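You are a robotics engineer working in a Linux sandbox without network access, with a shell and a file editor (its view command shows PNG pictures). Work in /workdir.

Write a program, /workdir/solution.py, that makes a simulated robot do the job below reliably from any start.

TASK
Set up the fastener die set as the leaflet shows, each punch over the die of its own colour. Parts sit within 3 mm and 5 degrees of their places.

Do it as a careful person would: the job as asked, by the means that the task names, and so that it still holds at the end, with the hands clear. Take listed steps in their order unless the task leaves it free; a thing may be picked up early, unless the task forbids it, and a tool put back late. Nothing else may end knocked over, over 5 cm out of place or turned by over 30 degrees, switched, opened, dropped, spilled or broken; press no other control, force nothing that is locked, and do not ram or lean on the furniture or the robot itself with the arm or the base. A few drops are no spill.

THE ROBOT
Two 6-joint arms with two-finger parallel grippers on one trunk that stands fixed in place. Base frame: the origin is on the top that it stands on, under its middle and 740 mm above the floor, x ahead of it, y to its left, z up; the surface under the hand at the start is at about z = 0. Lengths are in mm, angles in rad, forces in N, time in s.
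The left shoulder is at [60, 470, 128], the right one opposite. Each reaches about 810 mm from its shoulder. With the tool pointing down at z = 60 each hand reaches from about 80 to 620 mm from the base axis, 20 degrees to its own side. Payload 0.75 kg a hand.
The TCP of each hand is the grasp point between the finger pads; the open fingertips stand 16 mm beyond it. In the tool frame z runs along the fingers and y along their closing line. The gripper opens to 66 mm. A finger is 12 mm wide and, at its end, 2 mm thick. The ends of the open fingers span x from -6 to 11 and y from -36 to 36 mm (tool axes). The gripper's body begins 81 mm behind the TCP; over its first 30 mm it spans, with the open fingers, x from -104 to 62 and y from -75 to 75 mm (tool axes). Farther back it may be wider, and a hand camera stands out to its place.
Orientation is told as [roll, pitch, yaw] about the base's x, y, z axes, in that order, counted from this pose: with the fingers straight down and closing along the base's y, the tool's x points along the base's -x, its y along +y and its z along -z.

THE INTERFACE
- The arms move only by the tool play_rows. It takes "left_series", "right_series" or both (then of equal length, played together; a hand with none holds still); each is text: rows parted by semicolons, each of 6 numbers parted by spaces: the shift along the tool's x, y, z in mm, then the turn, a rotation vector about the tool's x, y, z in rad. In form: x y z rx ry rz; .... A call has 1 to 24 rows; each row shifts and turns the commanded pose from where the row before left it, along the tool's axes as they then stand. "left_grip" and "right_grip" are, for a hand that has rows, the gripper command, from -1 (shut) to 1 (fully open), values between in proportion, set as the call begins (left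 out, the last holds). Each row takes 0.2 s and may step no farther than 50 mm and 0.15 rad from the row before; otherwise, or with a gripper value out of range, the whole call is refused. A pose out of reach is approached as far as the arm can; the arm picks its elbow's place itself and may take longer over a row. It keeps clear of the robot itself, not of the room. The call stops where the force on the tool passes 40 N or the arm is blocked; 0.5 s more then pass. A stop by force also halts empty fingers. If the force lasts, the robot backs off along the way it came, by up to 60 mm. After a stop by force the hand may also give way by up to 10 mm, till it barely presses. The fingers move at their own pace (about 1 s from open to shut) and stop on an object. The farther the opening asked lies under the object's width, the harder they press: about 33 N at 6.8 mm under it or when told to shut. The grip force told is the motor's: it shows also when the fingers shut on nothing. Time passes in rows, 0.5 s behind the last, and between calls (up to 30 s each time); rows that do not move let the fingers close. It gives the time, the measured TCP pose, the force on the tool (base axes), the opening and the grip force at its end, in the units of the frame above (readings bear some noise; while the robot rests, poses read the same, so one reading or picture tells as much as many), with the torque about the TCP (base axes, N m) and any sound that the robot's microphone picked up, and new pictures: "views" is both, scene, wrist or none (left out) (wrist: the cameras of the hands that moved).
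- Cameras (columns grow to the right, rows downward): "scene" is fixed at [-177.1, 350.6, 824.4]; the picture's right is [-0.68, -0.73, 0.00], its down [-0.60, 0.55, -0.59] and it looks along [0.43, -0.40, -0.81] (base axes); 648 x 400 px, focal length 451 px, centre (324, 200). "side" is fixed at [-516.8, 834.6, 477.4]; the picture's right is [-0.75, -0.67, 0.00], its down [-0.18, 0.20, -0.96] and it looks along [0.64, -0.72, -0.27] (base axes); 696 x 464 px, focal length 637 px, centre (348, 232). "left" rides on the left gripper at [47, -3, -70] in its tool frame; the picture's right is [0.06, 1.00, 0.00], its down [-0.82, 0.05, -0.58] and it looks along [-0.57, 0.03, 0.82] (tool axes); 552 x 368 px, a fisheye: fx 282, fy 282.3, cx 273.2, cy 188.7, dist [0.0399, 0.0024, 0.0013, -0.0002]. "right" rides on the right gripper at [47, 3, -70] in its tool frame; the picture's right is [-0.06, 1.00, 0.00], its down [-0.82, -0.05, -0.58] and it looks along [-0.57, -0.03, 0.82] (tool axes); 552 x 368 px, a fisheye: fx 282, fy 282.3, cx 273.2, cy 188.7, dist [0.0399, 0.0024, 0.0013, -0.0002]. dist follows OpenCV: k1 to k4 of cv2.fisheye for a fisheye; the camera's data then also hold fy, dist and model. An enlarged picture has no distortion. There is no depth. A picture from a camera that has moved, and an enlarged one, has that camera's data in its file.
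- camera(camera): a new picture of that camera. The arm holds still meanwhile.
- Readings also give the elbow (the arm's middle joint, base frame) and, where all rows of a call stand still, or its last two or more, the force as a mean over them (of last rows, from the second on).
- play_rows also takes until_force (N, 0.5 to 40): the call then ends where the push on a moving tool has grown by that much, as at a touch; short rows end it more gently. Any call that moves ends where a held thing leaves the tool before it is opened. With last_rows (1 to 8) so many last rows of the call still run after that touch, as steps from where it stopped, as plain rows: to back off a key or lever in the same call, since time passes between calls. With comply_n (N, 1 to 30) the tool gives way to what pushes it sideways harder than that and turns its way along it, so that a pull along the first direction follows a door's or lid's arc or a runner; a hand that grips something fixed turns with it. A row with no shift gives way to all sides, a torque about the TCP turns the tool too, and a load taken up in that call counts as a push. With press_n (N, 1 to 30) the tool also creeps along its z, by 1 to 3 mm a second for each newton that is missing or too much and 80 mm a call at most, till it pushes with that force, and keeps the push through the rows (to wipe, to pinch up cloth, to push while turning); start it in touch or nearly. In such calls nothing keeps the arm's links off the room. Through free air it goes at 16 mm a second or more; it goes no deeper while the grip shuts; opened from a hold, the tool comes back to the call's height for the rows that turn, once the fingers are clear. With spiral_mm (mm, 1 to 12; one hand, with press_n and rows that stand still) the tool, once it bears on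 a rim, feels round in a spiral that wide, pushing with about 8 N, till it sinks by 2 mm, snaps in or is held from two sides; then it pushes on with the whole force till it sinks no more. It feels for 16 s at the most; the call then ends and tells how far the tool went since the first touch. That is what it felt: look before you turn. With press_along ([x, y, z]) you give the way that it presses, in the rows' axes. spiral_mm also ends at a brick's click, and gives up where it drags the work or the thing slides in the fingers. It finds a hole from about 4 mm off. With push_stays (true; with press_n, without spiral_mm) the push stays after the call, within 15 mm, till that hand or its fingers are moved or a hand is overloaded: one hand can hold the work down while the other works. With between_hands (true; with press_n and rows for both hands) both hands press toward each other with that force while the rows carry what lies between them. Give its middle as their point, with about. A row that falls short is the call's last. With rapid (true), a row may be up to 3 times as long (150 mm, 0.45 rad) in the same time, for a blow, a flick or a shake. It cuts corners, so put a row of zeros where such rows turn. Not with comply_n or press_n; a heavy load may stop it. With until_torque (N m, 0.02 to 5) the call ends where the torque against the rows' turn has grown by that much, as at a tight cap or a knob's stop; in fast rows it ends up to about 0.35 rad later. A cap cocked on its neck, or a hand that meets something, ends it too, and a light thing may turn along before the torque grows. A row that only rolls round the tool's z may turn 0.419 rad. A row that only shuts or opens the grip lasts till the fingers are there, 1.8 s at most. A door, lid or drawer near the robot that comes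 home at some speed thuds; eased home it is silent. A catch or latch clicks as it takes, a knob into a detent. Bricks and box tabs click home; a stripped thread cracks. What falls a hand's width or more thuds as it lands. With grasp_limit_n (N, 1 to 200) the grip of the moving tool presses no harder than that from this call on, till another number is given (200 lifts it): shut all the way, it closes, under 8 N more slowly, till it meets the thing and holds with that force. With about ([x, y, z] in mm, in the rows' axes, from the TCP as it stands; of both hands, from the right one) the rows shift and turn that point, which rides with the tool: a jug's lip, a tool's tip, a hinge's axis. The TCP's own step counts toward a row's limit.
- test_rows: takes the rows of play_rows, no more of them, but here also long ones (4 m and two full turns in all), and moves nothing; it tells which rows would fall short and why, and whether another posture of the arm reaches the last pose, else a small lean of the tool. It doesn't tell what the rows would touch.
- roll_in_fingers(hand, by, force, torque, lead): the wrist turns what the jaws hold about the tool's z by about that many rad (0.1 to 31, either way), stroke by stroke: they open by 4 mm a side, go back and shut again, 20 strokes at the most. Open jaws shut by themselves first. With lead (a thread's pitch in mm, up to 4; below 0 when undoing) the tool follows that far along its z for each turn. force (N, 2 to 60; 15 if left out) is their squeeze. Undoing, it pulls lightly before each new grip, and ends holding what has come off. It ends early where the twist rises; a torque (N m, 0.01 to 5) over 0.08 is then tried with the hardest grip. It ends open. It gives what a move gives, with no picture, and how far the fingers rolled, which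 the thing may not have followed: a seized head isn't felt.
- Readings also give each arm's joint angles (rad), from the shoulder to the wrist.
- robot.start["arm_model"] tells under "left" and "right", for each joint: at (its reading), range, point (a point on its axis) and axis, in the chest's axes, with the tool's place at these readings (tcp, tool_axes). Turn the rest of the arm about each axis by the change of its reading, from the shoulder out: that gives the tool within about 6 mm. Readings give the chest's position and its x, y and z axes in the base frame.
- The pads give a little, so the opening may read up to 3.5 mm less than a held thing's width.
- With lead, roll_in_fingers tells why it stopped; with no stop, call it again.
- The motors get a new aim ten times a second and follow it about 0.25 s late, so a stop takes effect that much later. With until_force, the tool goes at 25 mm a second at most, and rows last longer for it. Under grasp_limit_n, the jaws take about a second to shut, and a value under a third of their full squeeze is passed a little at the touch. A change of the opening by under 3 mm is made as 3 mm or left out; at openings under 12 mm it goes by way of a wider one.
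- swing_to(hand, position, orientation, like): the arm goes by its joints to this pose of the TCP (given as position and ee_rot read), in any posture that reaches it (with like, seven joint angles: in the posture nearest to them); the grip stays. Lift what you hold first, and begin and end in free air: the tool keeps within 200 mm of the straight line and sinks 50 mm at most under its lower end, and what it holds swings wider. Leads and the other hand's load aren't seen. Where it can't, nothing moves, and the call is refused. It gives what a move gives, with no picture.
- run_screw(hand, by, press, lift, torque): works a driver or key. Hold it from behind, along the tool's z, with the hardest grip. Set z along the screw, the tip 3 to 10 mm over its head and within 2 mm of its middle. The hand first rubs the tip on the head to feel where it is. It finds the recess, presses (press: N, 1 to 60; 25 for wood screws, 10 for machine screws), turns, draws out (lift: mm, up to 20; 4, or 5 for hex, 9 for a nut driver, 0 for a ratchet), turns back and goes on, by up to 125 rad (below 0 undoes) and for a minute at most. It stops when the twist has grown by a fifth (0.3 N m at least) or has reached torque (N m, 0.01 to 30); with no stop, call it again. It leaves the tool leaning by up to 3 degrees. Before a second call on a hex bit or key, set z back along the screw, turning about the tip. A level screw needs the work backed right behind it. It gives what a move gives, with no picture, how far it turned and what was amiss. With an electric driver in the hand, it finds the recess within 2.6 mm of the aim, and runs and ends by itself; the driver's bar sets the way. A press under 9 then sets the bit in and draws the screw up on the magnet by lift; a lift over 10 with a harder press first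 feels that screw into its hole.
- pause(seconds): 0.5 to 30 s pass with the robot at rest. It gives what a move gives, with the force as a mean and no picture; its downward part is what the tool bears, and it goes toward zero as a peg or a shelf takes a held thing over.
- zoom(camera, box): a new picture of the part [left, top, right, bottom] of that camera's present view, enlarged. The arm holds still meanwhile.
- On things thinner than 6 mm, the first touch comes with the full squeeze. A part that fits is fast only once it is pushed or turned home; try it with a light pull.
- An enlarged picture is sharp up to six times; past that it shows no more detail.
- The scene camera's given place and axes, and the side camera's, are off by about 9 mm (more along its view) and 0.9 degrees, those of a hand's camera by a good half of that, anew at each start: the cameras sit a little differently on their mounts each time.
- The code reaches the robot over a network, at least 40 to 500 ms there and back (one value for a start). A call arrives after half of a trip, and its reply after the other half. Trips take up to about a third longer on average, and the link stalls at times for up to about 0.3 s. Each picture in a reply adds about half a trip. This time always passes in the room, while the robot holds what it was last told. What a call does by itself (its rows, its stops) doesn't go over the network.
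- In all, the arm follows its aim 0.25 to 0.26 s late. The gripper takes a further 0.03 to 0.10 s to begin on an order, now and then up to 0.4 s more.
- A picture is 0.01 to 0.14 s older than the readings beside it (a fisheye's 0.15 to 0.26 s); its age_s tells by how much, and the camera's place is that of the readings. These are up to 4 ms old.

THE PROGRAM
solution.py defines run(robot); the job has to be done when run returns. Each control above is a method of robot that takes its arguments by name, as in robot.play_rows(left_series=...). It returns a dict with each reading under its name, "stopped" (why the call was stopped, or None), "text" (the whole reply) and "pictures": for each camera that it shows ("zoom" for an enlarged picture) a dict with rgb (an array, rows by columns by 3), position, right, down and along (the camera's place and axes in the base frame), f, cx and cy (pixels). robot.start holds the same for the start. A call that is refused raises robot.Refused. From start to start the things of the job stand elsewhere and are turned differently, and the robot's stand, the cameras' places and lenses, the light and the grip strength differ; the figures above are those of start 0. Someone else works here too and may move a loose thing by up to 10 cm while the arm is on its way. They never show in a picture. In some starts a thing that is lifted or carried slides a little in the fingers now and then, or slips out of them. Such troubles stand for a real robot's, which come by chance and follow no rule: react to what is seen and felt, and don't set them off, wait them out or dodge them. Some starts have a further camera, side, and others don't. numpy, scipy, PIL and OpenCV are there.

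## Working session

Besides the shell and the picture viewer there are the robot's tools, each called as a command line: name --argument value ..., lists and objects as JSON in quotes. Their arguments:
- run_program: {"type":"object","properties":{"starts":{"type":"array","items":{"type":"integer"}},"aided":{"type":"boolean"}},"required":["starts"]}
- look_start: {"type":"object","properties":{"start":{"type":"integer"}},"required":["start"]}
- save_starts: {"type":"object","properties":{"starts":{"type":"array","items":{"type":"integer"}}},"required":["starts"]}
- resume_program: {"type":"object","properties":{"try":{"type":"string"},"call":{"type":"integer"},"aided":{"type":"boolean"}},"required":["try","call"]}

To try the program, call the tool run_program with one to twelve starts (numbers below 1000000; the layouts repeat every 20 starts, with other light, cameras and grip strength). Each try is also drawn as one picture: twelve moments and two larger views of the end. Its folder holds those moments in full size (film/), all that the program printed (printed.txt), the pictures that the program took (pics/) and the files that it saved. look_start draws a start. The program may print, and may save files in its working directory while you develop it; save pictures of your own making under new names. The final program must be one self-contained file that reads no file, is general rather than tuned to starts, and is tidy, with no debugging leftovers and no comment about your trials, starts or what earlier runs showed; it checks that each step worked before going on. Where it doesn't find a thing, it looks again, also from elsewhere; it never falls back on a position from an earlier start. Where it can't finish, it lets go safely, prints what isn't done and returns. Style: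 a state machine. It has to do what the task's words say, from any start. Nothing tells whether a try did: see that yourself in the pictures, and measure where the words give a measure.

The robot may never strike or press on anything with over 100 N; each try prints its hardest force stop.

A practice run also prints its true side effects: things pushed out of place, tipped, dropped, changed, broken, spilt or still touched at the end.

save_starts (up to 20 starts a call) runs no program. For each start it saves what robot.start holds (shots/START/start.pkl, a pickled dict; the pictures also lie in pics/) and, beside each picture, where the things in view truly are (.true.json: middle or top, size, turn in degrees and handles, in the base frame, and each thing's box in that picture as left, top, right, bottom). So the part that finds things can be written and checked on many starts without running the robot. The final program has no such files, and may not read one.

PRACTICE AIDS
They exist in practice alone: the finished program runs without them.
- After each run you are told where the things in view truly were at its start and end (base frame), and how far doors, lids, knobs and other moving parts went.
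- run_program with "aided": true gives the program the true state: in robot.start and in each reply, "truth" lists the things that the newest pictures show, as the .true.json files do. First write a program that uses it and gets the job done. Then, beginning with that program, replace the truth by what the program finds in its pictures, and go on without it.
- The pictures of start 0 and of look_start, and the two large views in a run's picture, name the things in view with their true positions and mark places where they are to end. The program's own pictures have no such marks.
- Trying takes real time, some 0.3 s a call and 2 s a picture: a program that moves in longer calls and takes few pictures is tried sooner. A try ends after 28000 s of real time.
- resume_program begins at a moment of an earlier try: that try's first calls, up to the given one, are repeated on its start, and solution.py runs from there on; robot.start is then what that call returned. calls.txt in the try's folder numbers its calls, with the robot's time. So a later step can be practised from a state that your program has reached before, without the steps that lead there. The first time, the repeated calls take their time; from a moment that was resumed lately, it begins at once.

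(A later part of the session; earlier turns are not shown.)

```bash
cd /workdir && cat src/40_arm.py src/50_motion.py
```

```text
# ---------------------------------------------------------------- the arms

TOOL_DOWN = np.diag([-1.0, 1.0, -1.0])
# How far an arm may differ from its readings: joint zeros, the camera on the hand, the arm on its stand.
ARM_SPREAD = np.r_[0.025, 0.012, 0.015, 0.05, 0.03, 0.06, [5] * 3, [0.007] * 3, [2.5] * 3, [0.008] * 3]
# The joints keep away from a stretched elbow and a straight wrist.
HANDY_RANGE = np.array([[-np.inf, -1.0, 0.55, -1.75, 0.25, -np.inf], [np.inf, np.inf, 2.65, 1.75, np.inf, np.inf]])

PAD = np.array([3.4, 0.0, 10.0])        # the point between the fingertips that holds a part, in the tool's frame
FULL_OPENING = 66.0
HAND_BODY = np.vstack([solid.balls(36) for solid in (
    box((-35, -76, -105), (25, 76, -78)), box((25, -18, -108), (62, 18, -60)),
    box((-112, -24, -148), (-30, 24, -100)), box((-35, -33, -200), (35, 33, -105)))])
TRUNK = [rod((0, 0, 0), (0, 0, 48), 50), rod((0, 0, 0), (0, 0, 105), 42), rod((0, 0, 70), (-230, 0, 890), 26)]
TABLE = box((-2000, -2000, -500), (2000, 2000, 0), False)


def finger_section(length):
    """The x and y range of a finger so far from its tip, y counted outward from the tip's inner edge."""
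    return (max(-1.65 - 0.48 * length, -32), 8.4 + 0.23 * length), (0.1 * length, min(1.5 + 0.5 * length, 30))


def finger_balls(opening, lengths):
    balls = []
    for length in lengths:
        (back, front), (inner, outer) = finger_section(length)
        radius = (outer - inner) / 2
        for x in np.linspace(back + 0.7 * radius, front - 0.7 * radius, 4 if length < 25 else 3):
            balls += [(x, side * (opening / 2 + inner + radius), 15.5 - length, 1.1 * radius) for side in (-1, 1)]
    return np.array(balls)


def finger_hulls(opening):
    for side in (-1, 1):
        sections = [(length, *finger_section(length)) for length in (0, 25, 50, 65)]
        yield np.array([(x, side * (opening / 2 + y), 15.5 - length) for length, xs, ys in sections for x in xs for y in ys])


def turns(axis, angles):
    """Rotation matrices about y (axis 1) or z (axis 2)."""
    R = np.zeros(np.shape(angles) + (3, 3))
    i, j = (axis + 1) % 3, (axis + 2) % 3
    R[..., axis, axis] = 1
    R[..., i, i] = R[..., j, j] = np.cos(angles)
    R[..., j, i] = np.sin(angles)
    R[..., i, j] = -R[..., j, i]
    return R


class Friction:
    """How far each joint's command has to lead it: by middle + half to turn it up, by middle - half to turn it
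    down. Both are learnt as the arm moves; the shoulder's grow with the weight that it holds out."""

    scatter = np.array([1.2, 3.0, 4.0, 2.5, 3.0, 3.0]) / 1000

    def __init__(self):
        self.state = np.array([[0, -17, -9, 0, 0, 0], [5, 10, 8, 2, 2, 4.5]]).T / 1000
        self.doubt = self.scatter[:, None, None] ** 2 * np.diag([1, 0.3])

    @staticmethod
    def burden(q):
        return np.array([1, 0.2 + 0.6 * (np.sin(q[1] + 0.2) + np.sin(q[1] + q[2])), 1, 1, 1, 1])

    def lead(self, q, sense=0):
        return (self.state[:, 0] + sense * self.state[:, 1]) * self.burden(q)

    def unsettle(self, travel):
        self.doubt += self.scatter[:, None, None] ** 2 * np.diag([1, 0.05]) * min(0.02 + 3 * travel, 1)

    def observe(self, q, sense, lead):
        for j in np.nonzero(sense)[0]:
            h = np.array([1, sense[j]]) * self.burden(q)[j]
            gain = self.doubt[j] @ h / (h @ self.doubt[j] @ h + self.scatter[j] ** 2)
            self.state[j] += gain * np.clip(lead[j] - self.state[j] @ h, -4 * self.scatter[j], 4 * self.scatter[j])
            self.doubt[j] -= np.outer(gain, h @ self.doubt[j])
        self.state[:, 1] = np.maximum(self.state[:, 1], 0.0005)


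class Arm:
    """One arm's kinematics. Joint angles are always those of the readings; the 'read' pose is what the robot
    takes them for, and the true pose is where the calibration puts the hand."""

    def __init__(self, name, start):
        model = start["arm_model"][name]
        points = np.array(model["point"])
        upper = points[3] - points[1]
        self.name = name
        self.sign = float(np.sign(model["axis"][0][2]))
        self.shoulder = points[1] + np.round(start["chest position"])
        self.lengths = norm(upper), norm(points[5] - points[3]), norm(model["tcp"] - points[5])
        self.crook = np.arctan2(upper @ heading(self.sign * model["at"][0]), upper[2]) - model["at"][1]
        self.limits = np.clip(np.delete(model["range"], 2, 0).T, *HANDY_RANGE)
        self.read_mount = inv(self.reading(start)) @ camera_pose(start["pictures"][name])
        self.correct(np.zeros(len(ARM_SPREAD)))
        self.update(start)
        self.aim = self.q.copy()
        self.friction = Friction()
        self.sense = np.zeros(6)    # which way each joint was last turned
        self.load = []      # the solids of what the hand holds, in the tool's frame

    def correct(self, errors):
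        self.zeros = errors[:6]
        self.mount = nudged(self.read_mount, errors[6:12])
        self.stand = nudged(pose(self.shoulder), errors[12:]) @ pose(-self.shoulder)

    def reading(self, reply):
        R = Rotation.from_euler("xyz", reply[self.name + "_ee_rot"]).as_matrix() @ TOOL_DOWN
        return pose(reply[self.name + "_position"], R)

    def update(self, reply):
        q = np.delete(reply[self.name + "_joint angles"], 2)
        self.q = q + np.linalg.pinv(self.jacobian(q)[:3]) @ (reply[self.name + "_position"] - self.links(q)[0][:3, 3])
        self.opening = float(reply[self.name + "_opening"])
        self.force = np.array(reply[self.name + "_force"], float)

    def links(self, q):
        """The read poses of the tool, with the places of elbow and wrist."""
        q = np.moveaxis(q, -1, 0)
        swivel = turns(2, self.sign * q[0])
        forearm = swivel @ turns(1, q[1] + q[2])
        elbow = self.shoulder + self.lengths[0] * (swivel @ turns(1, q[1] + self.crook))[..., 2]
        wrist = elbow + self.lengths[1] * forearm[..., 2]
        T = np.zeros(q.shape[1:] + (4, 4))
        T[..., :3, :3] = forearm @ turns(2, self.sign * q[3]) @ turns(1, q[4]) @ turns(2, self.sign * q[5])
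        T[..., :3, 3], T[..., 3, 3] = wrist + self.lengths[2] * T[..., :3, 2], 1
        return T, elbow, wrist

    def jacobian(self, q):
        T = self.links(q + 1e-5 * np.eye(7, 6))[0]
        return np.hstack([T[:6, :3, 3] - T[6, :3, 3], rotvec(T[:6, :3, :3] @ T[6, :3, :3].T)]).T / 1e-5

    def read_joints(self, T):
        upper, fore, hand = self.lengths
        wrist = T[..., :3, 3] - hand * T[..., :3, 2] - self.shoulder
        span = norm(wrist)
        swivel, lean = np.arctan2(wrist[..., 1], wrist[..., 0]), np.arccos(wrist[..., 2] / span)
        raised = lean - np.arccos(np.clip((upper ** 2 + span ** 2 - fore ** 2) / (2 * upper * span), -1, 1))
        bent = lean + np.arccos(np.clip((fore ** 2 + span ** 2 - upper ** 2) / (2 * fore * span), -1, 1))
        M = np.swapaxes(turns(2, swivel) @ turns(1, bent), -1, -2) @ T[..., :3, :3]
        return np.stack([self.sign * swivel, raised - self.crook, bent - raised + self.crook,
                         self.sign * np.arctan2(M[..., 1, 2], M[..., 0, 2]), np.arccos(np.clip(M[..., 2, 2], -1, 1)),
                         self.sign * np.arctan2(M[..., 2, 1], -M[..., 2, 0])], -1)

    def tool_at(self, q):
        return self.stand @ self.links(q + self.zeros)[0]

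    def joints_for(self, T):
        return self.read_joints(inv(self.stand) @ T) - self.zeros

    @property
    def tool(self):
        return self.tool_at(self.q)

    def slack(self, q):
        return np.minimum(q - self.limits[0], self.limits[1] - q).min(-1)

    def balls(self, q, opening, loaded=True):
        """Groups of balls that enclose the arm and its load in each of the postures q."""
        T, elbow, wrist = self.links(q + self.zeros)
        T = self.stand @ T
        on_tool = [finger_balls(opening, (1, 3, 6, 9.5, 14, 20)), finger_balls(opening, (28, 38, 50, 64, 80)), HAND_BODY]
        on_tool += [solid.balls(15) for solid in self.load if loaded]
        groups = [(balls[:, :3] @ T[:, :3, :3].transpose(0, 2, 1) + T[:, None, :3, 3], balls[:, 3]) for balls in on_tool]
        share = np.linspace(0, 1, 7)[:, None]
        groups.append((wrist[:, None] + share * (elbow - wrist)[:, None], np.array([55, 50, 42, 42, 42, 45, 60])))
        groups.append((elbow[:, None] + share[1:4] * (self.shoulder - elbow)[:, None], np.array([60, 55, 50])))
        return groups

    def folds_onto_itself(self, q):
        T, elbow, wrist = self.links(q)
        outer = HAND_BODY[HAND_BODY[:, 2] > -150]
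        centres = outer[:, :3] @ T[:, :3, :3].transpose(0, 2, 1) + T[:, None, :3, 3]
        folded = np.zeros(len(q), bool)
        for end, radius in ((wrist, 25), (self.shoulder, 40)):
            link, off = (end - elbow)[:, None], centres - elbow[:, None]
            share = np.clip((off * link).sum(2) / (link ** 2).sum(2), 0, 0.85)
            folded |= (norm(off - share[..., None] * link) < outer[:, 3] + radius).any(1)
        return folded

    def stand_solids(self):
        foot = self.shoulder * [1, 1, 0]
        return [rod(foot, foot + 14 * EZ, 112), rod(foot, foot + 170 * EZ, 75),
                box(foot + [-200, -60, 0], foot + [0, 60, 65])]

    def moving_solids(self, q):
        tool, elbow, wrist = self.links(q + self.zeros)
        return [rod(self.shoulder, elbow + 60 * unit(elbow - self.shoulder), 70),
                rod(elbow, wrist + 50 * unit(wrist - elbow), 50),
                box((-112, -76, -230), (62, 76, -55)).moved(tool), box((-32, -62, -60), (28, 62, 16)).moved(tool)]


class Calibration:
    """Learns the arms' errors and the die base's place together, from hand-camera sightings of the base."""

    def __init__(self, arms, base):
        self.arms, self.anchor, self.base = arms, base, base
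        self.x = np.zeros(3 + len(ARM_SPREAD) * len(arms))
        self.sightings = {arm: [] for arm in arms}

    def add(self, arm, view, fit):
        """Keep where the base lay as seen from the camera, and how sure that is."""
        noise = 4 * np.linalg.inv(fit.weight + 1e-6 * np.eye(6)) + np.diag([0.15] * 3 + [0.001] * 3) ** 2
        self.sightings[arm].append((view.q, inv(view.T) @ fit.T, np.linalg.inv(np.linalg.cholesky(noise))))
        for _ in range(3):
            misses = self.misses(self.x)
            J = np.array([(self.misses(self.x + 1e-3 * e) - misses).ravel() for e in np.eye(len(self.x))]).T / 1e-3
            step, w = np.zeros_like(self.x), np.ones(misses.size)
            for _ in range(4):
                step = -np.linalg.solve(J.T @ (J * w[:, None]) + np.eye(len(step)), J.T @ (w * misses.ravel()) + self.x)
                w = np.repeat(1 / (1 + ((misses + (J @ step).reshape(-1, 6)) ** 2).sum(1) / 40), 6)
            self.x = self.x + step
        self.misses(self.x)

    def misses(self, x):
        self.base = nudged(self.anchor, np.array([15 * x[0], 15 * x[1], 0, 0, 0, 0.03 * x[2]]))
        rows = []
        for arm, errors in zip(self.arms, x[3:].reshape(len(self.arms), -1)):
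            arm.correct(errors * ARM_SPREAD)
            if self.sightings[arm]:
                q, seen, sureness = (np.array(column) for column in zip(*self.sightings[arm]))
                T = arm.tool_at(q) @ arm.mount @ seen
                miss = np.hstack([T[:, :3, 3] - self.base[:3, 3], rotvec(T[:, :3, :3] @ self.base[:3, :3].T)])
                rows.append(np.einsum("nij,nj->ni", sureness, miss))
        return np.vstack(rows)


# ---------------------------------------------------------------- moving and looking

JOINT_WEIGHTS = np.array([1.5, 1.5, 1.0, 0.5, 0.5, 0.25])
LEAST_TURN = np.array([0.4, 1.0, 1.0, 0.8, 0.8, 1.5]) / 1000


class Trouble(Exception):
    """A step did not work."""


def joint_line(arm, a, b, step):
    """Postures from a (left out) to b, so close that the tool moves at most step between them and turns in proportion."""
    T = arm.links(np.linspace(a, b, 17))[0]
    moves = np.linalg.inv(T[:-1]) @ T[1:]
    rows = 16 * max(norm(moves[:, :3, 3]).max(), 335 * norm(rotvec(moves[:, :3, :3])).max()) / step
    return np.linspace(a, b, int(rows) + 2)[1:]


def apart(q, other):
    return norm((q - other) * JOINT_WEIGHTS)


def free_route(arm, goal, solids, opening, patience=1500):
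    """Postures to pass on a clear way to the posture goal, or None: straight, lifted, or else found by search."""
    ends = np.array([arm.q, goal])
    needed = clearances(solids, arm.balls(ends, opening)) - 1

    def clear(*route):
        way = np.vstack([joint_line(arm, a, b, 15) for a, b in zip(route, route[1:])])
        from_ends = apart(way[:, None], ends)
        enough = np.minimum((needed + 40 * from_ends[..., None]).min(1), 15)
        return ((clearances(solids, arm.balls(way, opening)) >= enough).all()
                and not (arm.folds_onto_itself(way) & (from_ends.min(1) > 0.15)).any())

    def shortened(route):
        if len(route) == 1:
            return []
        reach = next(k for k in range(len(route) - 1, 0, -1) if k == 1 or clear(route[0], route[k]))
        return [route[reach]] + shortened(route[reach:])

    if clear(*ends):
        return [goal]
    for rise in (40, 90, 160, 250):
        tools = arm.tool_at(ends)
        tools[:, 2, 3] = np.maximum(tools[:, 2, 3], tools[:, 2, 3].min() + rise)
        route = [arm.q, *np.clip(arm.joints_for(tools), *arm.limits), goal]
        if clear(*route):
            return shortened(route)
    trees, chance = ([[arm.q]], [[goal]]), np.random.default_rng(0)
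    for attempt in range(patience):
        own, other = trees[attempt % 2], trees[1 - attempt % 2]
        aim = chance.uniform(*arm.limits)
        branch = own[np.argmin(apart(np.array([path[-1] for path in own]), aim))]
        q = branch[-1] + (aim - branch[-1]) * min(1, chance.uniform(0.1, 0.7) / apart(aim, branch[-1]))
        if clear(branch[-1], q):
            own.append(branch + [q])
            facing = other[np.argmin(apart(np.array([path[-1] for path in other]), q))]
            if clear(q, facing[-1]):
                route = (own[-1] + facing[::-1])[::-1 if attempt % 2 else 1]
                for _ in range(2):
                    route = [arm.q] + shortened([q for a, b in zip(route, route[1:]) for q in np.linspace(a, b, 3, False)] + [goal])
                return route[1:]
    return None


class Driver:
    """Moves the arms along joint paths, leading each joint's command by its friction, and takes pictures."""

    def __init__(self, robot):
        self.robot = robot
        self.arms = [Arm(name, robot.start) for name in ("left", "right")]
        self.resting = False

    def call(self, control, **arguments):
        try:
            reply = getattr(self.robot, control)(**arguments)
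        except self.robot.Refused as refusal:
            raise Trouble(f"{control} was refused: {refusal}") from None
        if control != "zoom":
            self.resting = control == "pause"
            for arm in self.arms:
                arm.update(reply)
        return reply

    def anchor(self, arm):
        """Command the arm to where it is, so that the rows which follow start from a known aim."""
        arm.aim = arm.q + arm.friction.lead(arm.q)
        T = arm.links(arm.aim)[0]
        self.call("swing_to", hand=arm.name, position=T[:3, 3].tolist(), like=np.insert(arm.aim, 2, 0).tolist(),
                  orientation=Rotation.from_matrix(T[:3, :3] @ TOOL_DOWN).as_euler("xyz").tolist())

    def play(self, arm, aims, opening=None, **options):
        if opening is not None:
            options[arm.name + "_grip"] = float(np.clip(2 * opening / FULL_OPENING - 1, -1, 1))
        aims = np.vstack([joint_line(arm, a, b, 48) for a, b in zip([arm.aim, *aims], aims)])
        for first in range(0, len(aims), 24):
            batch = aims[first:first + 24]
            T = arm.links(np.vstack([arm.aim, batch]))[0]
            moves = np.linalg.inv(T[:-1]) @ T[1:]
            rows = np.hstack([moves[:, :3, 3], rotvec(moves[:, :3, :3])])
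            options[arm.name + "_series"] = "; ".join(" ".join(f"{v:.6f}" for v in row) for row in rows)
            stopped = self.call("play_rows", **options)["stopped"]
            if stopped:
                arm.aim = arm.q + arm.friction.lead(arm.q)
                raise Trouble(f"the {arm.name} arm was stopped: {stopped}")
            arm.aim = batch[-1]

    def follow(self, arm, way, opening=None, free=True):
        """Pass through the postures of way. Only a move through free air tells about the friction."""
        moves = np.diff(np.vstack([arm.q, way]), axis=0)
        moving = np.abs(moves).sum(0) > LEAST_TURN
        aims = [np.where(moving, q + arm.friction.lead(q, np.sign(move)), arm.aim) for q, move in zip(way, moves)]
        arm.friction.unsettle(apart(way[-1], arm.q))
        arm.sense = np.where(moving, np.sign(moves[-1]), arm.sense)
        taken_up = joint_line(arm, arm.aim, aims[0] - moves[0], 5)
        self.play(arm, np.vstack([taken_up, aims, aims[-1]]), opening)
        if norm(arm.tool_at(way[-1])[:3, 3] - arm.tool[:3, 3]) > 25:
            arm.aim = arm.q + arm.friction.lead(arm.q)
            raise Trouble(f"the {arm.name} arm did not get where it was sent")
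        if free:
            arm.friction.observe(arm.q, arm.sense * moving, arm.aim - arm.q)

    def travel(self, arm, goal, solids, opening=None):
        route = free_route(arm, goal, solids, max(arm.opening, opening or 0))
        if route is None:
            raise Trouble(f"the {arm.name} arm has no clear way")
        way = []
        for a, b in zip([arm.q] + route, route):
            line = joint_line(arm, a, b, 35 if arm.load else 45)
            last = np.vstack([a, line])[-2]
            way += [*line[:-1], last + 0.6 * (b - last), last + 0.9 * (b - last), b]
        self.follow(arm, np.array(way), opening)

    def straight(self, arm, T, step=10.0, opening=None, free=True):
        """Take the tool to T on a straight line."""
        start = arm.tool
        change = change_to(start, T)
        count = int(max(norm(change[:3]) / step, norm(change[3:]) / 0.06)) + 1
        way = arm.joints_for(np.array([nudged(start, change * (k + 1) / count) for k in range(count)]))
        if np.abs(np.diff(np.vstack([arm.q, way]), axis=0)).max() > 0.5:
            raise Trouble(f"the {arm.name} arm cannot go straight there")
        self.follow(arm, way, opening, free)

    def nudge(self, arm, T):
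        """A small correction toward T, by as few joints as will do: each that turns brings its own scatter."""
        weights = np.array([1, 1, 0.3, 35, 35, 45])
        J, miss = arm.jacobian(arm.q) * weights[:, None], change_to(arm.tool, T) * weights
        options = []
        for used in itertools.product((0, 1), repeat=6):
            turn = used * np.linalg.solve((J * used).T @ (J * used) + 100 * np.eye(6), (J * used).T @ miss)
            scatter = norm(J.T) * Friction.scatter * np.where(turn * arm.sense < 0, 0.6, 0.3) * used
            options.append((norm(J @ turn - miss) ** 2 + norm(scatter) ** 2, turn))
        self.follow(arm, arm.q[None] + min(options[1:], key=lambda option: option[0])[1])

    def settle(self, arm, T, across=0.6, upward=1.2):
        for _ in range(8):
            miss = change_to(arm.tool, T)
            if norm(miss[:2]) < across and abs(miss[2]) < upward and norm(miss[3:]) < across / 55:
                return
            if norm(miss[:3]) > 4:
                self.straight(arm, T, 4.0)
            else:
                self.nudge(arm, T)

    def grip(self, arm, opening):
        self.play(arm, arm.aim[None], opening)
        before = np.inf
        while abs(arm.opening - before) > 0.4:
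            before = arm.opening
            self.call("pause", seconds=0.5)

    def look(self, arm, points):
        """An enlarged picture of these points from the hand's camera, with the fingers marked as hiding."""
        if not self.resting:
            self.call("pause", seconds=0.5)
        lens = self.robot.start["pictures"][arm.name]
        size = np.array(lens["rgb"].shape[1::-1])
        rays = unit(apply(inv(arm.tool @ arm.mount), points))
        off_axis = np.arccos(rays[:, 2:])
        bent = off_axis * np.polyval([*lens["dist"][::-1], 1], off_axis ** 2)
        uv = unit(rays[:, :2]) * bent * [lens["f"], lens["fy"]] + [lens["cx"], lens["cy"]]
        low = np.clip(np.floor(uv.min(0)), 0, size - 20)
        high = np.clip(np.ceil(uv.max(0)), low + 20, size)
        picture = self.call("zoom", camera=arm.name, box=[int(v) for v in (*low, *high)])["pictures"]["zoom"]
        q = arm.read_joints(camera_pose(picture) @ inv(arm.read_mount))
        view = View(picture, arm.tool_at(q) @ arm.mount)
        view.arm, view.q = arm, q
        for finger in finger_hulls(arm.opening):
            view.hide(apply(arm.tool_at(q), finger), 0.008 * view.f)
        return view
```

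```bash
cd /workdir && cat src/60_find.py src/80_bench.py
```

```text
# ---------------------------------------------------------------- finding things in pictures

WORK_AREA = box((-320, -585, -1), (680, 585, 1))
PLAN_CELL = 2.5
PLAN = np.dstack(np.meshgrid(np.arange(-500, 900, PLAN_CELL), np.arange(-650, 650, PLAN_CELL), 0)).astype(np.float32)


def plan_of(views, colours, z):
    """A map of the table at height z: the share of the views that show one of the colours there, nan if unseen."""
    sums = np.zeros(PLAN.shape[:2] + (2,), np.float32)
    cell_to_point = np.array([[PLAN_CELL, 0, 0, 0], [0, PLAN_CELL, 0, 0], [*PLAN[0, 0, :2], z, 1]]).T
    for view in views:
        lens = np.array([[view.f, 0, view.centre[0], 0], [0, view.f, view.centre[1], 0], [0, 0, 1, 0]])
        layers = np.dstack([view.coloured(*colours) & (view.hidden == 0), view.hidden == 0]).astype(np.float32)
        sums += cv2.warpPerspective(layers, lens @ inv(view.T) @ cell_to_point, PLAN.shape[1::-1],
                                    flags=cv2.INTER_LINEAR | cv2.WARP_INVERSE_MAP)
    return np.where(sums[..., 1] > 0.5, sums[..., 0] / np.maximum(sums[..., 1], 0.5), np.nan)


def match_outline(inside, around, solids, count):
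    """The poses on the table where the solids' outline has most of one map within it and of another around it."""
    inside, around = np.nan_to_num(inside, nan=0.55), np.nan_to_num(around, nan=0.3)
    n = int(max(norm(solid.hull()[:, :2]).max() for solid in solids) / PLAN_CELL) + 8
    grid = np.dstack(np.meshgrid(np.arange(-n, n + 1), np.arange(-n, n + 1), 1)) * PLAN_CELL
    best, best_yaw = np.zeros((2,) + inside.shape, np.float32)
    for yaw in np.arange(0, 180, 5) * DEG:
        away = distance_to(solids, grid @ rot(yaw * EZ))
        score = sum(cv2.filter2D(layer, -1, np.float32(zone / zone.sum()), borderType=cv2.BORDER_CONSTANT)
                    for layer, zone in ((inside, away < 0), (around, (away > 2) & (away < 16))))
        best_yaw[score > best] = yaw
        best = np.maximum(best, score)
    return [(best[i, j], pose(PLAN[i, j], rot(best_yaw[i, j] * EZ))) for i, j in peaks(best, count, 13)]


def sight_base(view, T):
    """Fit the base in a view whose camera may be some degrees off, so that it only seems to be near T."""
    eye, guesses = view.T[:3, 3], []
    ray, n = T[:3, 3] - eye, int(0.04 * view.f)
    for spin, stretch in itertools.product(np.arange(-7.5, 8, 2.5), (-0.07, -0.035, 0, 0.035, 0.07)):
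        guess = nudged(T, np.r_[stretch * ray, spin * DEG * unit(ray)])
        scores = slide(view, base_edges, guess, n, 4)
        for i, j in peaks(scores, 3, 5):
            swing = turn_onto(ray, view.rays(view.project(T[:3, 3]) + 4 * np.array([j - n, i - n])))
            guesses.append((scores[i, j], pose(eye, swing) @ shifted(guess, -eye)))
    guesses.sort(key=lambda guess: -guess[0])
    spread = [15] * 3 + [0.07] * 3
    fit = max((refine([view], base_edges, guess, spread, blur) for _, guess in guesses[:4] for blur in (2, 4)),
              key=lambda fit: fit.score)
    return polish([view], base_edges, fit, spread)


ON_TABLE = np.diag([8, 8, 1, 0.005, 0.005, 0.08])       # how a thing that stands flat may differ from its outline's match


def showing(views, model, T):
    """The views that show a good share of a model."""
    return [view for view in views if view.shows(project_edges(view, model, T)[1]).mean() > 0.15]


def best_fit(views, model, guesses, spread, blur):
    views = showing(views, model, guesses[0])
    fits = [refine(views, model, guess, spread, blur) for guess in guesses if views]
    return max(fits, key=lambda fit: fit.support, default=Fit(guesses[0]))


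def find_leaflet(views, base):
    """The leaflet covers a patch where no view shows the table, and it faces the base."""
    green = np.clip(5 * plan_of(views, ["green"], 0), 0, 1)
    _, T = match_outline(1 - green, green, LEAFLET.boxes[:1], 1)[0]
    return best_fit(views, LEAFLET.edges, [T if (inv(T) @ base)[1, 3] < 0 else half_turned(T)], ON_TABLE, 8)


def find_plate(views):
    red = plan_of(views, ["red"], 14)
    leans = [pose(z * EZ, rot(np.array([roll, pitch, 0]) * DEG))
             for z, roll, pitch in [(7, 0, 0), (19, 0, 0), (15, 0, 12), (15, 0, -12), (16, 22, 0), (16, -22, 0)]]
    return max((best_fit(views, PLATE.edges, [T @ lean for lean in leans], PLATE.spread(T, 8, 0.25), 5)
                for _, T in match_outline(np.nan_to_num(red), 1 - red, PLATE.solids, 2)), key=lambda fit: fit.support)


def find_wood(views, prop):
    wood = plan_of(views, ["wood"], 1.6 * prop.boxes[0].half[2])
    around = np.clip(2 * plan_of(views, ["green"], 0), 0, 1)
    return max((best_fit(views, prop.edges, [T], ON_TABLE, 4) for _, T in match_outline(wood, around, prop.boxes, 3)),
               key=lambda fit: fit.support)


def odd_spots(views):
    """The places where something small stands out from the table, the plainest first."""
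    score = 0
    for z in (8, 22, 37):
        odd = 1 - plan_of(views, ["green"], z)
        seen, odd = np.float32(np.isfinite(odd)), np.nan_to_num(odd)
        around = (cv2.blur(odd, (37, 37)) + 0.03) / (cv2.blur(seen, (37, 37)) + 0.03)
        score = np.maximum(score, cv2.GaussianBlur(odd, (0, 0), 1.8) - 2 * np.maximum(around - 0.12, 0))
    score[WORK_AREA.distance(PLAN) > 0] = 0
    spots = []
    for i, j in peaks(score, 30, 5):
        if score[i, j] > 0.35 and all(norm(PLAN[i, j, :2] - spot[:2]) > 17 for spot in spots):
            spots.append(PLAN[i, j] + 20 * EZ)
    return spots


UPRIGHT = np.array([EZ, -EZ])
ANY_WAY = np.array([rot(lean * DEG * heading(yaw)) @ EZ for lean in (0, 15, 30, 45, 60, 76, 90, 110, 135, 180)
                    for yaw in np.linspace(0, 2 * np.pi, 1 + int(31 * np.sin(lean * DEG)), False)])
NEARBY = np.mgrid[-15:16, -15:16, -3:38].reshape(3, -1).T
AIM_DOUBT = np.diag([1.2] * 3 + [0.01] * 3) ** 2      # how far two calibrated views may disagree


def fit_each(views, model, T, spread, blur):
    """Fit a model in each view by itself, and take the pose on which they agree best."""
    fits = [refine([view], model, T, spread, blur) for view in views]
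    weights = [np.linalg.inv(4 * np.linalg.inv(fit.weight + 1e-3 * np.eye(6)) + AIM_DOUBT) for fit in fits]
    change = np.linalg.solve(sum(weights), sum(w @ change_to(T, fit.T) for w, fit in zip(weights, fits)))
    seen = np.array([fit.seen for fit in fits]) + 1e-6
    return Fit(nudged(T, change), np.average([fit.support for fit in fits], weights=seen), seen.mean(), sum(weights))


def search_part(views, shape, spot, axes):
    """The best fit of a round part near spot, with its axis near one of axes."""
    guesses = []
    for axis in axes:
        T = resting(shape, spot, axis)
        scores = 0
        for view in views:
            cell = max(2, round(view.pixels_per_mm(spot)))
            match = cv2.dilate(slide(view, shape.edges, T, 36, cell), np.ones((2, 2), np.uint8))
            scores += sample(match, (view.project(T[:3, 3] + NEARBY) - view.project(T[:3, 3])) / cell + 36.5)
        for k in {scores.argmax(), np.argmax(scores * (NEARBY[:, 2] ** 2 < 2))}:
            guesses.append((scores[k], shifted(T, NEARBY[k])))
    guesses.sort(key=lambda guess: -guess[0])
    turn = 0.02 if axes is UPRIGHT else 0.15
    fits = [fit_each(views, shape.edges, T, shape.spread(T, 1.5, turn), 1.5) for _, T in guesses[:8]]
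    T = max(fits, key=lambda fit: fit.support).T
    for blur in (1.2, 0.8):
        fit = fit_each(views, shape.edges, T, shape.spread(T, 0.7, turn / 3), blur)
        T = fit.T
    return fit


def finish_of(views, solids):
    """The finish that a part shows within its outline."""
    tones = []
    for view in views:
        inside = np.any([view.hull_mask(solid.hull()) for solid in solids], axis=0) & (view.hidden == 0)
        tones.append(view.tones[inside] - view.table_tones)
    light, _, warm = np.vstack(tones).mean(0)
    return min(FINISHES, key=lambda name: np.hypot(0.4 * (light - FINISHES[name][0]), warm - FINISHES[name][1]))


def recognise(views, spot, parts, axes):
    """Which of the small parts, if any, the views show near spot: (support, part, pose)."""
    fits = {shape: search_part(views, shape, spot, axes) for shape in (PLAIN_DIE, PUNCH, SPRING)}
    shape, fit = max(fits.items(), key=lambda item: item[1].support)
    if fit.support < 0.55 or fit.seen < 0.3:
        return None
    finish = finish_of(views, placed(shape.solids, fit.T))
    for part in parts:
        if part.finish == finish and part.shape is shape:
            return fit.support, part, fit.T
        if part.finish == finish and shape is PLAIN_DIE and part.shape in DIES.values():
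            return fit.support, part, max((fit.T, upended(fit.T)), key=lambda T: dish_evidence(views, part.shape, T))
    return None


def dish_evidence(views, shape, T):
    """How plainly the views show a die's working end at the +z end of T; below zero if that end is bare."""
    evidence = 0.0
    for view in views:
        fit = refine([view], PLAIN_DIE.edges, T, shape.spread(T, 1, 0.01), 1.2)
        if unit(view.T[:3, 3] - T[:3, 3]) @ T[:3, 2] > 0.25 and fit.seen > 0.8:
            dish = refine([view], lambda eye: shape.rims[norm(shape.rims[:, :2]) < 8], fit.T, shape.spread(T, 0.1, 0.001), 0.3)
            evidence += dish.support - 0.25
    return evidence


# ---------------------------------------------------------------- the bench: what is where

PARKED = np.array([0.0, -0.5, 1.75, 0.0, 1.6, 0.0])
# Until the leaflet is found, it may stand anywhere but at the arms' own feet.
UNEXPLORED = [box((-900, -300, 0), (900, 300, 272), False), box((250, -900, 0), (900, 900, 272), False),
              box((-900, -900, 0), (-150, 900, 272), False)]
WALLS = [box((-900, y, 0), (900, y + 300, 900), False) for y in (-905, 605)]    # may begin beside the arms' feet
LOW_AIR = box((-900, -900, 0), (900, 900, 100), False)      # where unseen parts may stand
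TABLE_CELLS = np.array(list(itertools.product(range(-270, 631, 60), range(-540, 541, 60), [10])), float)
EYES = np.array(list(itertools.product(range(-200, 601, 100), range(-500, 501, 100), (260, 340, 420, 500))), float)
GAZES = np.array([rot(lean * DEG * heading(yaw * DEG)) @ TOOL_DOWN @ rot(roll * DEG * EZ)
                  for lean in (0, 25, 45) for yaw in range(0, 360 if lean else 1, 60) for roll in range(0, 360, 30)])
STAR = np.vstack([np.eye(3), -np.eye(3)])
# Three pictures take in what a hand's camera sees past the open fingers; these are their corners.
WIDE_PICTURES = np.array([[[-0.85, -0.72, 1], [0.05, -0.1, 1]], [[-0.05, -0.72, 1], [0.85, -0.1, 1]],
                          [[-0.45, -0.4, 1], [0.45, 0.6, 1]]])


def in_sight(eyes, points, solids):
    """Which of the points each eye sees from above, past the solids."""
    toward = unit(eyes[:, None] - points)
    clear = toward[..., 2] > 0.5
    for solid in solids:
        eye, point = np.nonzero(clear & (norm(np.cross(toward, solid.T[:3, 3] - points)) < norm(solid.half)))
        if solid.opaque and len(eye):
            rays = np.linspace(points[point] + 30 * toward[eye, point], eyes[eye], 25)
            clear[eye, point] = solid.distance(rays).min(0) > 3
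    return clear


def lookouts(arm, eyes, points, solids):
    """The postures that put the hand's camera at one of the eyes: each with that eye and the points in sight."""
    cameras = np.tile(np.eye(4), (len(eyes), len(GAZES), 1, 1))
    cameras[..., :3, :3], cameras[..., :3, 3] = GAZES, eyes[:, None]
    q = arm.joints_for(cameras @ inv(arm.mount))
    eye, gaze = np.nonzero(arm.slack(q) > 0.2)
    clear, rays = in_sight(eyes, points, solids)[eye], np.float32(points - eyes[:, None])
    for k, axes in enumerate(np.float32(GAZES)):
        x, y, z = np.moveaxis(rays[eye[gaze == k]] @ axes, -1, 0)
        clear[gaze == k] &= (np.abs(x) < np.where(y < -0.27 * z, 0.8, 0.27) * z) & (y > -0.7 * z) & (y < 0.55 * z)
    return q[eye, gaze], eye, clear


def best_free(arm, q, gains, solids):
    """The index of the most gainful posture that is well clear of everything and can be got to, or None."""
    order = np.argsort(-gains)[:min((gains > 0).sum(), 4000)]
    for first in range(0, len(order), 200):
        batch = order[first:first + 200]
        free = clearances(solids, arm.balls(q[batch], FULL_OPENING)).min(1) >= 22
        for i in batch[free & ~arm.folds_onto_itself(q[batch])][:3]:
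            if free_route(arm, q[i], solids, FULL_OPENING, 150):
                return i
    return None


def hide(views, solids):
    for view, solid in itertools.product(views, solids):
        view.hide(solid.hull(), 2)


class Bench:
    """Keeps track of the things on the table, and sends the hand cameras to look for them."""

    def __init__(self, driver):
        self.driver, self.arms = driver, driver.arms
        self.parts = parts_in_order()
        self.base = self.leaflet = self.calibration = None
        self.wood = {}
        self.beyond = []        # the room past the table's edges
        self.bare = np.zeros((0, 3))        # places where the table was seen to be free
        self.working = self.arms[0]
        self.chance = np.random.default_rng(0)

    def robot_solids(self, arm):
        others = [solid for other in self.arms if other is not arm for solid in other.moving_solids(PARKED)]
        return TRUNK + others + [solid for each in self.arms for solid in each.stand_solids()]

    def things(self, without=None):
        """The solids of all that is known to be on the table."""
        known = [(BASE_SOLIDS, self.base), (LEAFLET.solids, self.leaflet)] + [(prop.solids, T) for prop, T in self.wood.items()]
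        known += [(part.shape.solids, part.T) for part in self.parts if part is not without]
        return [solid for solids, T in known if T is not None for solid in placed(solids, T)]

    def solids(self, arm, without=None):
        """All that an arm has to keep clear of while the other one is parked."""
        unknown = UNEXPLORED if self.leaflet is None else self.beyond
        return [TABLE] + WALLS + unknown + self.robot_solids(arm) + self.things(without)

    def park(self, arm):
        if norm(arm.q - PARKED) > 0.1:
            others = [solid for other in self.arms if other is not arm for solid in other.moving_solids(other.q)]
            self.driver.travel(arm, PARKED, self.solids(arm) + others)

    def go(self, arm, q, opening=None, extra=()):
        for other in self.arms:
            if other is not arm:
                self.park(other)
        self.working = arm
        self.driver.travel(arm, q, self.solids(arm) + list(extra), opening)

    def look(self, points):
        arm = self.working
        view = self.driver.look(arm, points)
        hide([view], self.robot_solids(arm) + arm.moving_solids(arm.q)[:1])
        return view

    def look_wide(self):
        return [self.look(apply(self.working.tool @ self.working.mount, corners)) for corners in WIDE_PICTURES]

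    def tour(self, points, wants, least):
        """Take the cameras from one lookout to the next while that shows enough of the points from a new side.
        At each, yield the indices of those points."""
        eyes = EYES + self.chance.uniform(-40, 40, 3) * [1, 1, 0.2]
        solids = {arm: self.solids(arm) + [LOW_AIR] for arm in self.arms}
        options = {arm: lookouts(arm, eyes, points, solids[arm]) for arm in self.arms}
        toward = unit(eyes[:, None] - points)
        quality = np.clip(450 / norm(eyes[:, None] - points), 0, 1.1) ** 2 * np.clip(5 * toward[..., 2] - 2.4, 0, 1)
        news = np.ones_like(quality)
        while True:
            choices = []
            for arm, (q, eye, sight) in options.items():
                effort = 1 + 0.1 * apart(q, arm.q) + 0.7 * (arm is not self.working)
                gains = (sight * (wants * quality * news)[eye]).sum(1)
                i = best_free(arm, q, (gains > least) * gains / effort, solids[arm])
                if i is not None:
                    choices.append((gains[i] / effort[i], arm, q[i], eye[i], sight[i]))
            if not choices:
                return
            _, arm, q, eye, sight = max(choices, key=lambda choice: choice[0])
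            self.go(arm, q, FULL_OPENING, extra=[LOW_AIR])
            yield np.nonzero(sight & (quality[eye] * news[eye] > 0.06))[0]
            news *= np.where(sight, 0.5 * np.clip(norm(toward - toward[eye]) / 0.6, 0, 1) ** 2, 1)

    def look_at_base(self, T):
        return self.look(apply(T, box_corners((-125, -45, 0), (125, 45, 50))))

    def find_base(self):
        for _ in self.tour(TABLE_CELLS, np.exp(-(norm(TABLE_CELLS - 200 * EX) / 250) ** 2), 0.5):
            greys = [plan_of([view], ["grey"], 15) for view in self.look_wide()]
            grey = np.fmax.reduce(greys)
            for score, T in match_outline(grey, 1 - grey, BASE_SOLIDS[:1], 2):
                if score < 1.5:
                    break
                view = self.look_at_base(T)
                other, fit = sorted((sight_base(view, guess) for guess in (T, half_turned(T))), key=lambda fit: fit.score)
                if fit.support > max(0.62, other.support + 0.04) and fit.seen > 0.7:
                    self.base = levelled(fit.T)
                    self.calibration = Calibration(self.arms, self.base)
                    self.learn(view, fit)
                    return

    def learn(self, view, fit):
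        self.calibration.add(view.arm, view, fit)
        self.base = self.calibration.base

    def calibrate(self, arm, count):
        """Sight the base from postures that differ as much as may be, until the arm has count sightings."""
        sightings = self.calibration.sightings[arm]
        tried = [q for q, *_ in sightings]
        while len(sightings) < count and len(tried) < count + 3:
            solids = self.solids(arm) + [LOW_AIR]
            q, eye, sight = lookouts(arm, EYES, apply(self.base, box_corners((-95, -25, 30), (95, 25, 50))), solids)
            unlike = np.min([norm((q - other) * [1, 1, 1, 1, 1, 0.4]) for other in tried], axis=0, initial=2)
            i = best_free(arm, q, sight.all(1) * unlike / norm(EYES[eye] - self.base[:3, 3]), solids)
            if i is None:
                return
            tried.append(q[i])
            self.go(arm, q[i], FULL_OPENING, extra=[LOW_AIR])
            view = self.look_at_base(self.base)
            fit = sight_base(view, self.base)
            if fit.support > 0.58 and fit.seen > 0.5:
                self.learn(view, fit)

    def survey(self, around=None):
        """Wide views of the whole table, or of the surroundings of a point."""
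        wants = np.ones(len(TABLE_CELLS)) if around is None else np.exp(-(norm((TABLE_CELLS - around)[:, :2]) / 150) ** 2)
        least = (0.035 if around is None else 0.12) * wants.sum()
        return [view for _ in self.tour(TABLE_CELLS, wants, least) for view in self.look_wide()]

    def map_table(self, views):
        """Find the leaflet, the table's edges and its free places."""
        fit = find_leaflet(views, self.base)
        if fit.support < 0.33:
            raise Trouble("the leaflet was not found")
        self.leaflet = fit.T
        hide(views, placed(LEAFLET.solids, self.leaflet))
        room = PLAN_CELL * cv2.distanceTransform(np.uint8(plan_of(views, ["green"], 0) > 0.5), cv2.DIST_L2, 5)
        self.bare = PLAN[::8, ::8][room[::8, ::8] > 50]
        table = apply(inv(self.base), PLAN[room > 25])
        middle, half = (table.max(0) + table.min(0)) / 2, np.ptp(table, axis=0) / 2
        self.beyond = [Solid(self.base @ pose(middle + side * (half + 1070)), (1000, 1000, 272), opaque=False)
                       for side in (EX, -EX, EY, -EY)]

    def close_ups(self, points, outlines):
        """Enlarged views of each outline, from up to three sides."""
        views, wants = [[] for _ in points], np.ones(len(points))
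        for shown in self.tour(np.array(points), wants, 0.1):
            for k in shown[wants[shown] > 0]:
                view = self.look(outlines[k])
                if view.shows(view.project(points[k])):
                    views[k].append(view)
                    wants[k] = len(views[k]) < 3
        return views

    def find_parts(self, views):
        """Look for the parts whose place is unknown: in the wide views first, then closely where those show something."""
        hide(views, placed(LEAFLET.solids, self.leaflet))
        plate = next(part for part in self.parts if part.shape is PLATE)
        if plate.T is None and (fit := find_plate(views)).support > 0.45:
            plate.T = fit.T
        hide(views, [] if plate.T is None else plate.solids())
        for prop in (HOLDER, REST):
            if (fit := find_wood(views, prop)).support > 0.42:
                self.wood[prop] = levelled(fit.T)
                hide(views, placed(prop.solids, fit.T))
        hide(views, self.things())
        missing = lambda: [part for part in self.parts if part.T is None and part is not plate]
        spots = odd_spots(views)
        on_base = list(apply(self.base, [(x, 0, 30) for x in (-100, *SOCKET_X.values(), 100)]))
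        for group in (spots[:len(missing()) + 1], on_base + spots[len(missing()) + 1:14]):
            if not missing() or not group:
                continue
            sights = list(zip(self.close_ups(group, [spot + 32 * STAR for spot in group]), group))
            for axes, least in ((UPRIGHT, 0.66), (ANY_WAY, 0.55)):
                for close, spot in sights:
                    if close and missing() and self.part_at(spot) is None:
                        support, part, T = recognise(close, spot, missing(), axes) or (0, None, None)
                        if support > least and self.part_at(T[:3, 3]) is None:
                            part.T = T

    def part_at(self, point):
        return next((part for part in self.parts if part.T is not None and norm((part.T[:3, 3] - point)[:2]) < 13
                     and abs(part.T[2, 3] - point[2]) < 25), None)

    def outline(self, part, T, margin):
        return np.vstack([solid.grown(margin).hull() for solid in part.solids(T)])

    def sight(self, part, T, shift, turn):
        """Fit a part that should be at T, give or take shift and turn, in a new picture from the working hand."""
        view = self.look(self.outline(part, T, 6 + shift))
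        model, spread = unhidden(part.shape.edges, T, self.things(part)), part.shape.spread(T, shift, turn)
        guesses = [T] + [nudged(T, 0.7 * spread @ noise) for noise in self.chance.normal(size=(12, spread.shape[1]))]
        fits = [refine([view], model, guess, spread, 2.5 if k else 1.2, T) for k, guess in enumerate(guesses)]
        return polish([view], model, max(fits, key=lambda fit: fit.score), spread, T)

    def sight_seat(self, part):
        """The seat of the part in the hand, as that hand's camera sees it now."""
        arm, seat = self.working, self.base @ part.seat
        view = self.look(apply(self.base, box_corners((-100, -40, 22), (100, 40, 22))))
        hide([view], [solid.grown(1) for solid in placed(arm.load, arm.tool)])
        spread = [1.0] * 3 + [0.008] * 3
        if part.shape is PUNCH:
            plate = next(other for other in self.parts if other.shape is PLATE)
            T, model, covers = self.base @ plate.seat, PLATE.edges, self.things(plate)
        else:
            T, model, covers = self.base, base_edges, self.things(part)[len(BASE_SOLIDS):]
        model = unhidden(model, T, covers)
        fit = max((refine([view], model, T, spread, blur) for blur in (1, 2, 3.5)), key=lambda fit: fit.score)
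        return fit.T @ inv(T) @ seat if fit.support > 0.45 else seat

    def astray(self):
        """The parts that count as seated, but that views from three sides do not show in their seats."""
        seated = [part for part in self.parts if part.seated]
        seats = [self.base @ part.seat for part in seated]
        top = apply(self.base, [(0, 0, PLATE_TOP)])
        views = [self.look(apply(self.base, box_corners((-90, -25, 20), (90, 25, 95))))
                 for _ in itertools.islice(self.tour(top + 70 * np.outer([-1, 0, 1], self.base[:3, 0]), 1, 0.1), 3)]
        astray = []
        for part, seat in zip(seated, seats):
            model = unhidden(part.shape.edges, seat, self.things(part))
            plain = [view for view in views if view.shows(project_edges(view, model, seat)[1]).sum() > 45]
            if plain:
                fit = fit_each(plain, model, seat, part.shape.spread(seat, 1.5, 0.03), 1.5)
                if fit.support < 0.45 or not part.matches(fit.T, seat):
                    astray.append(part)
        return astray
```

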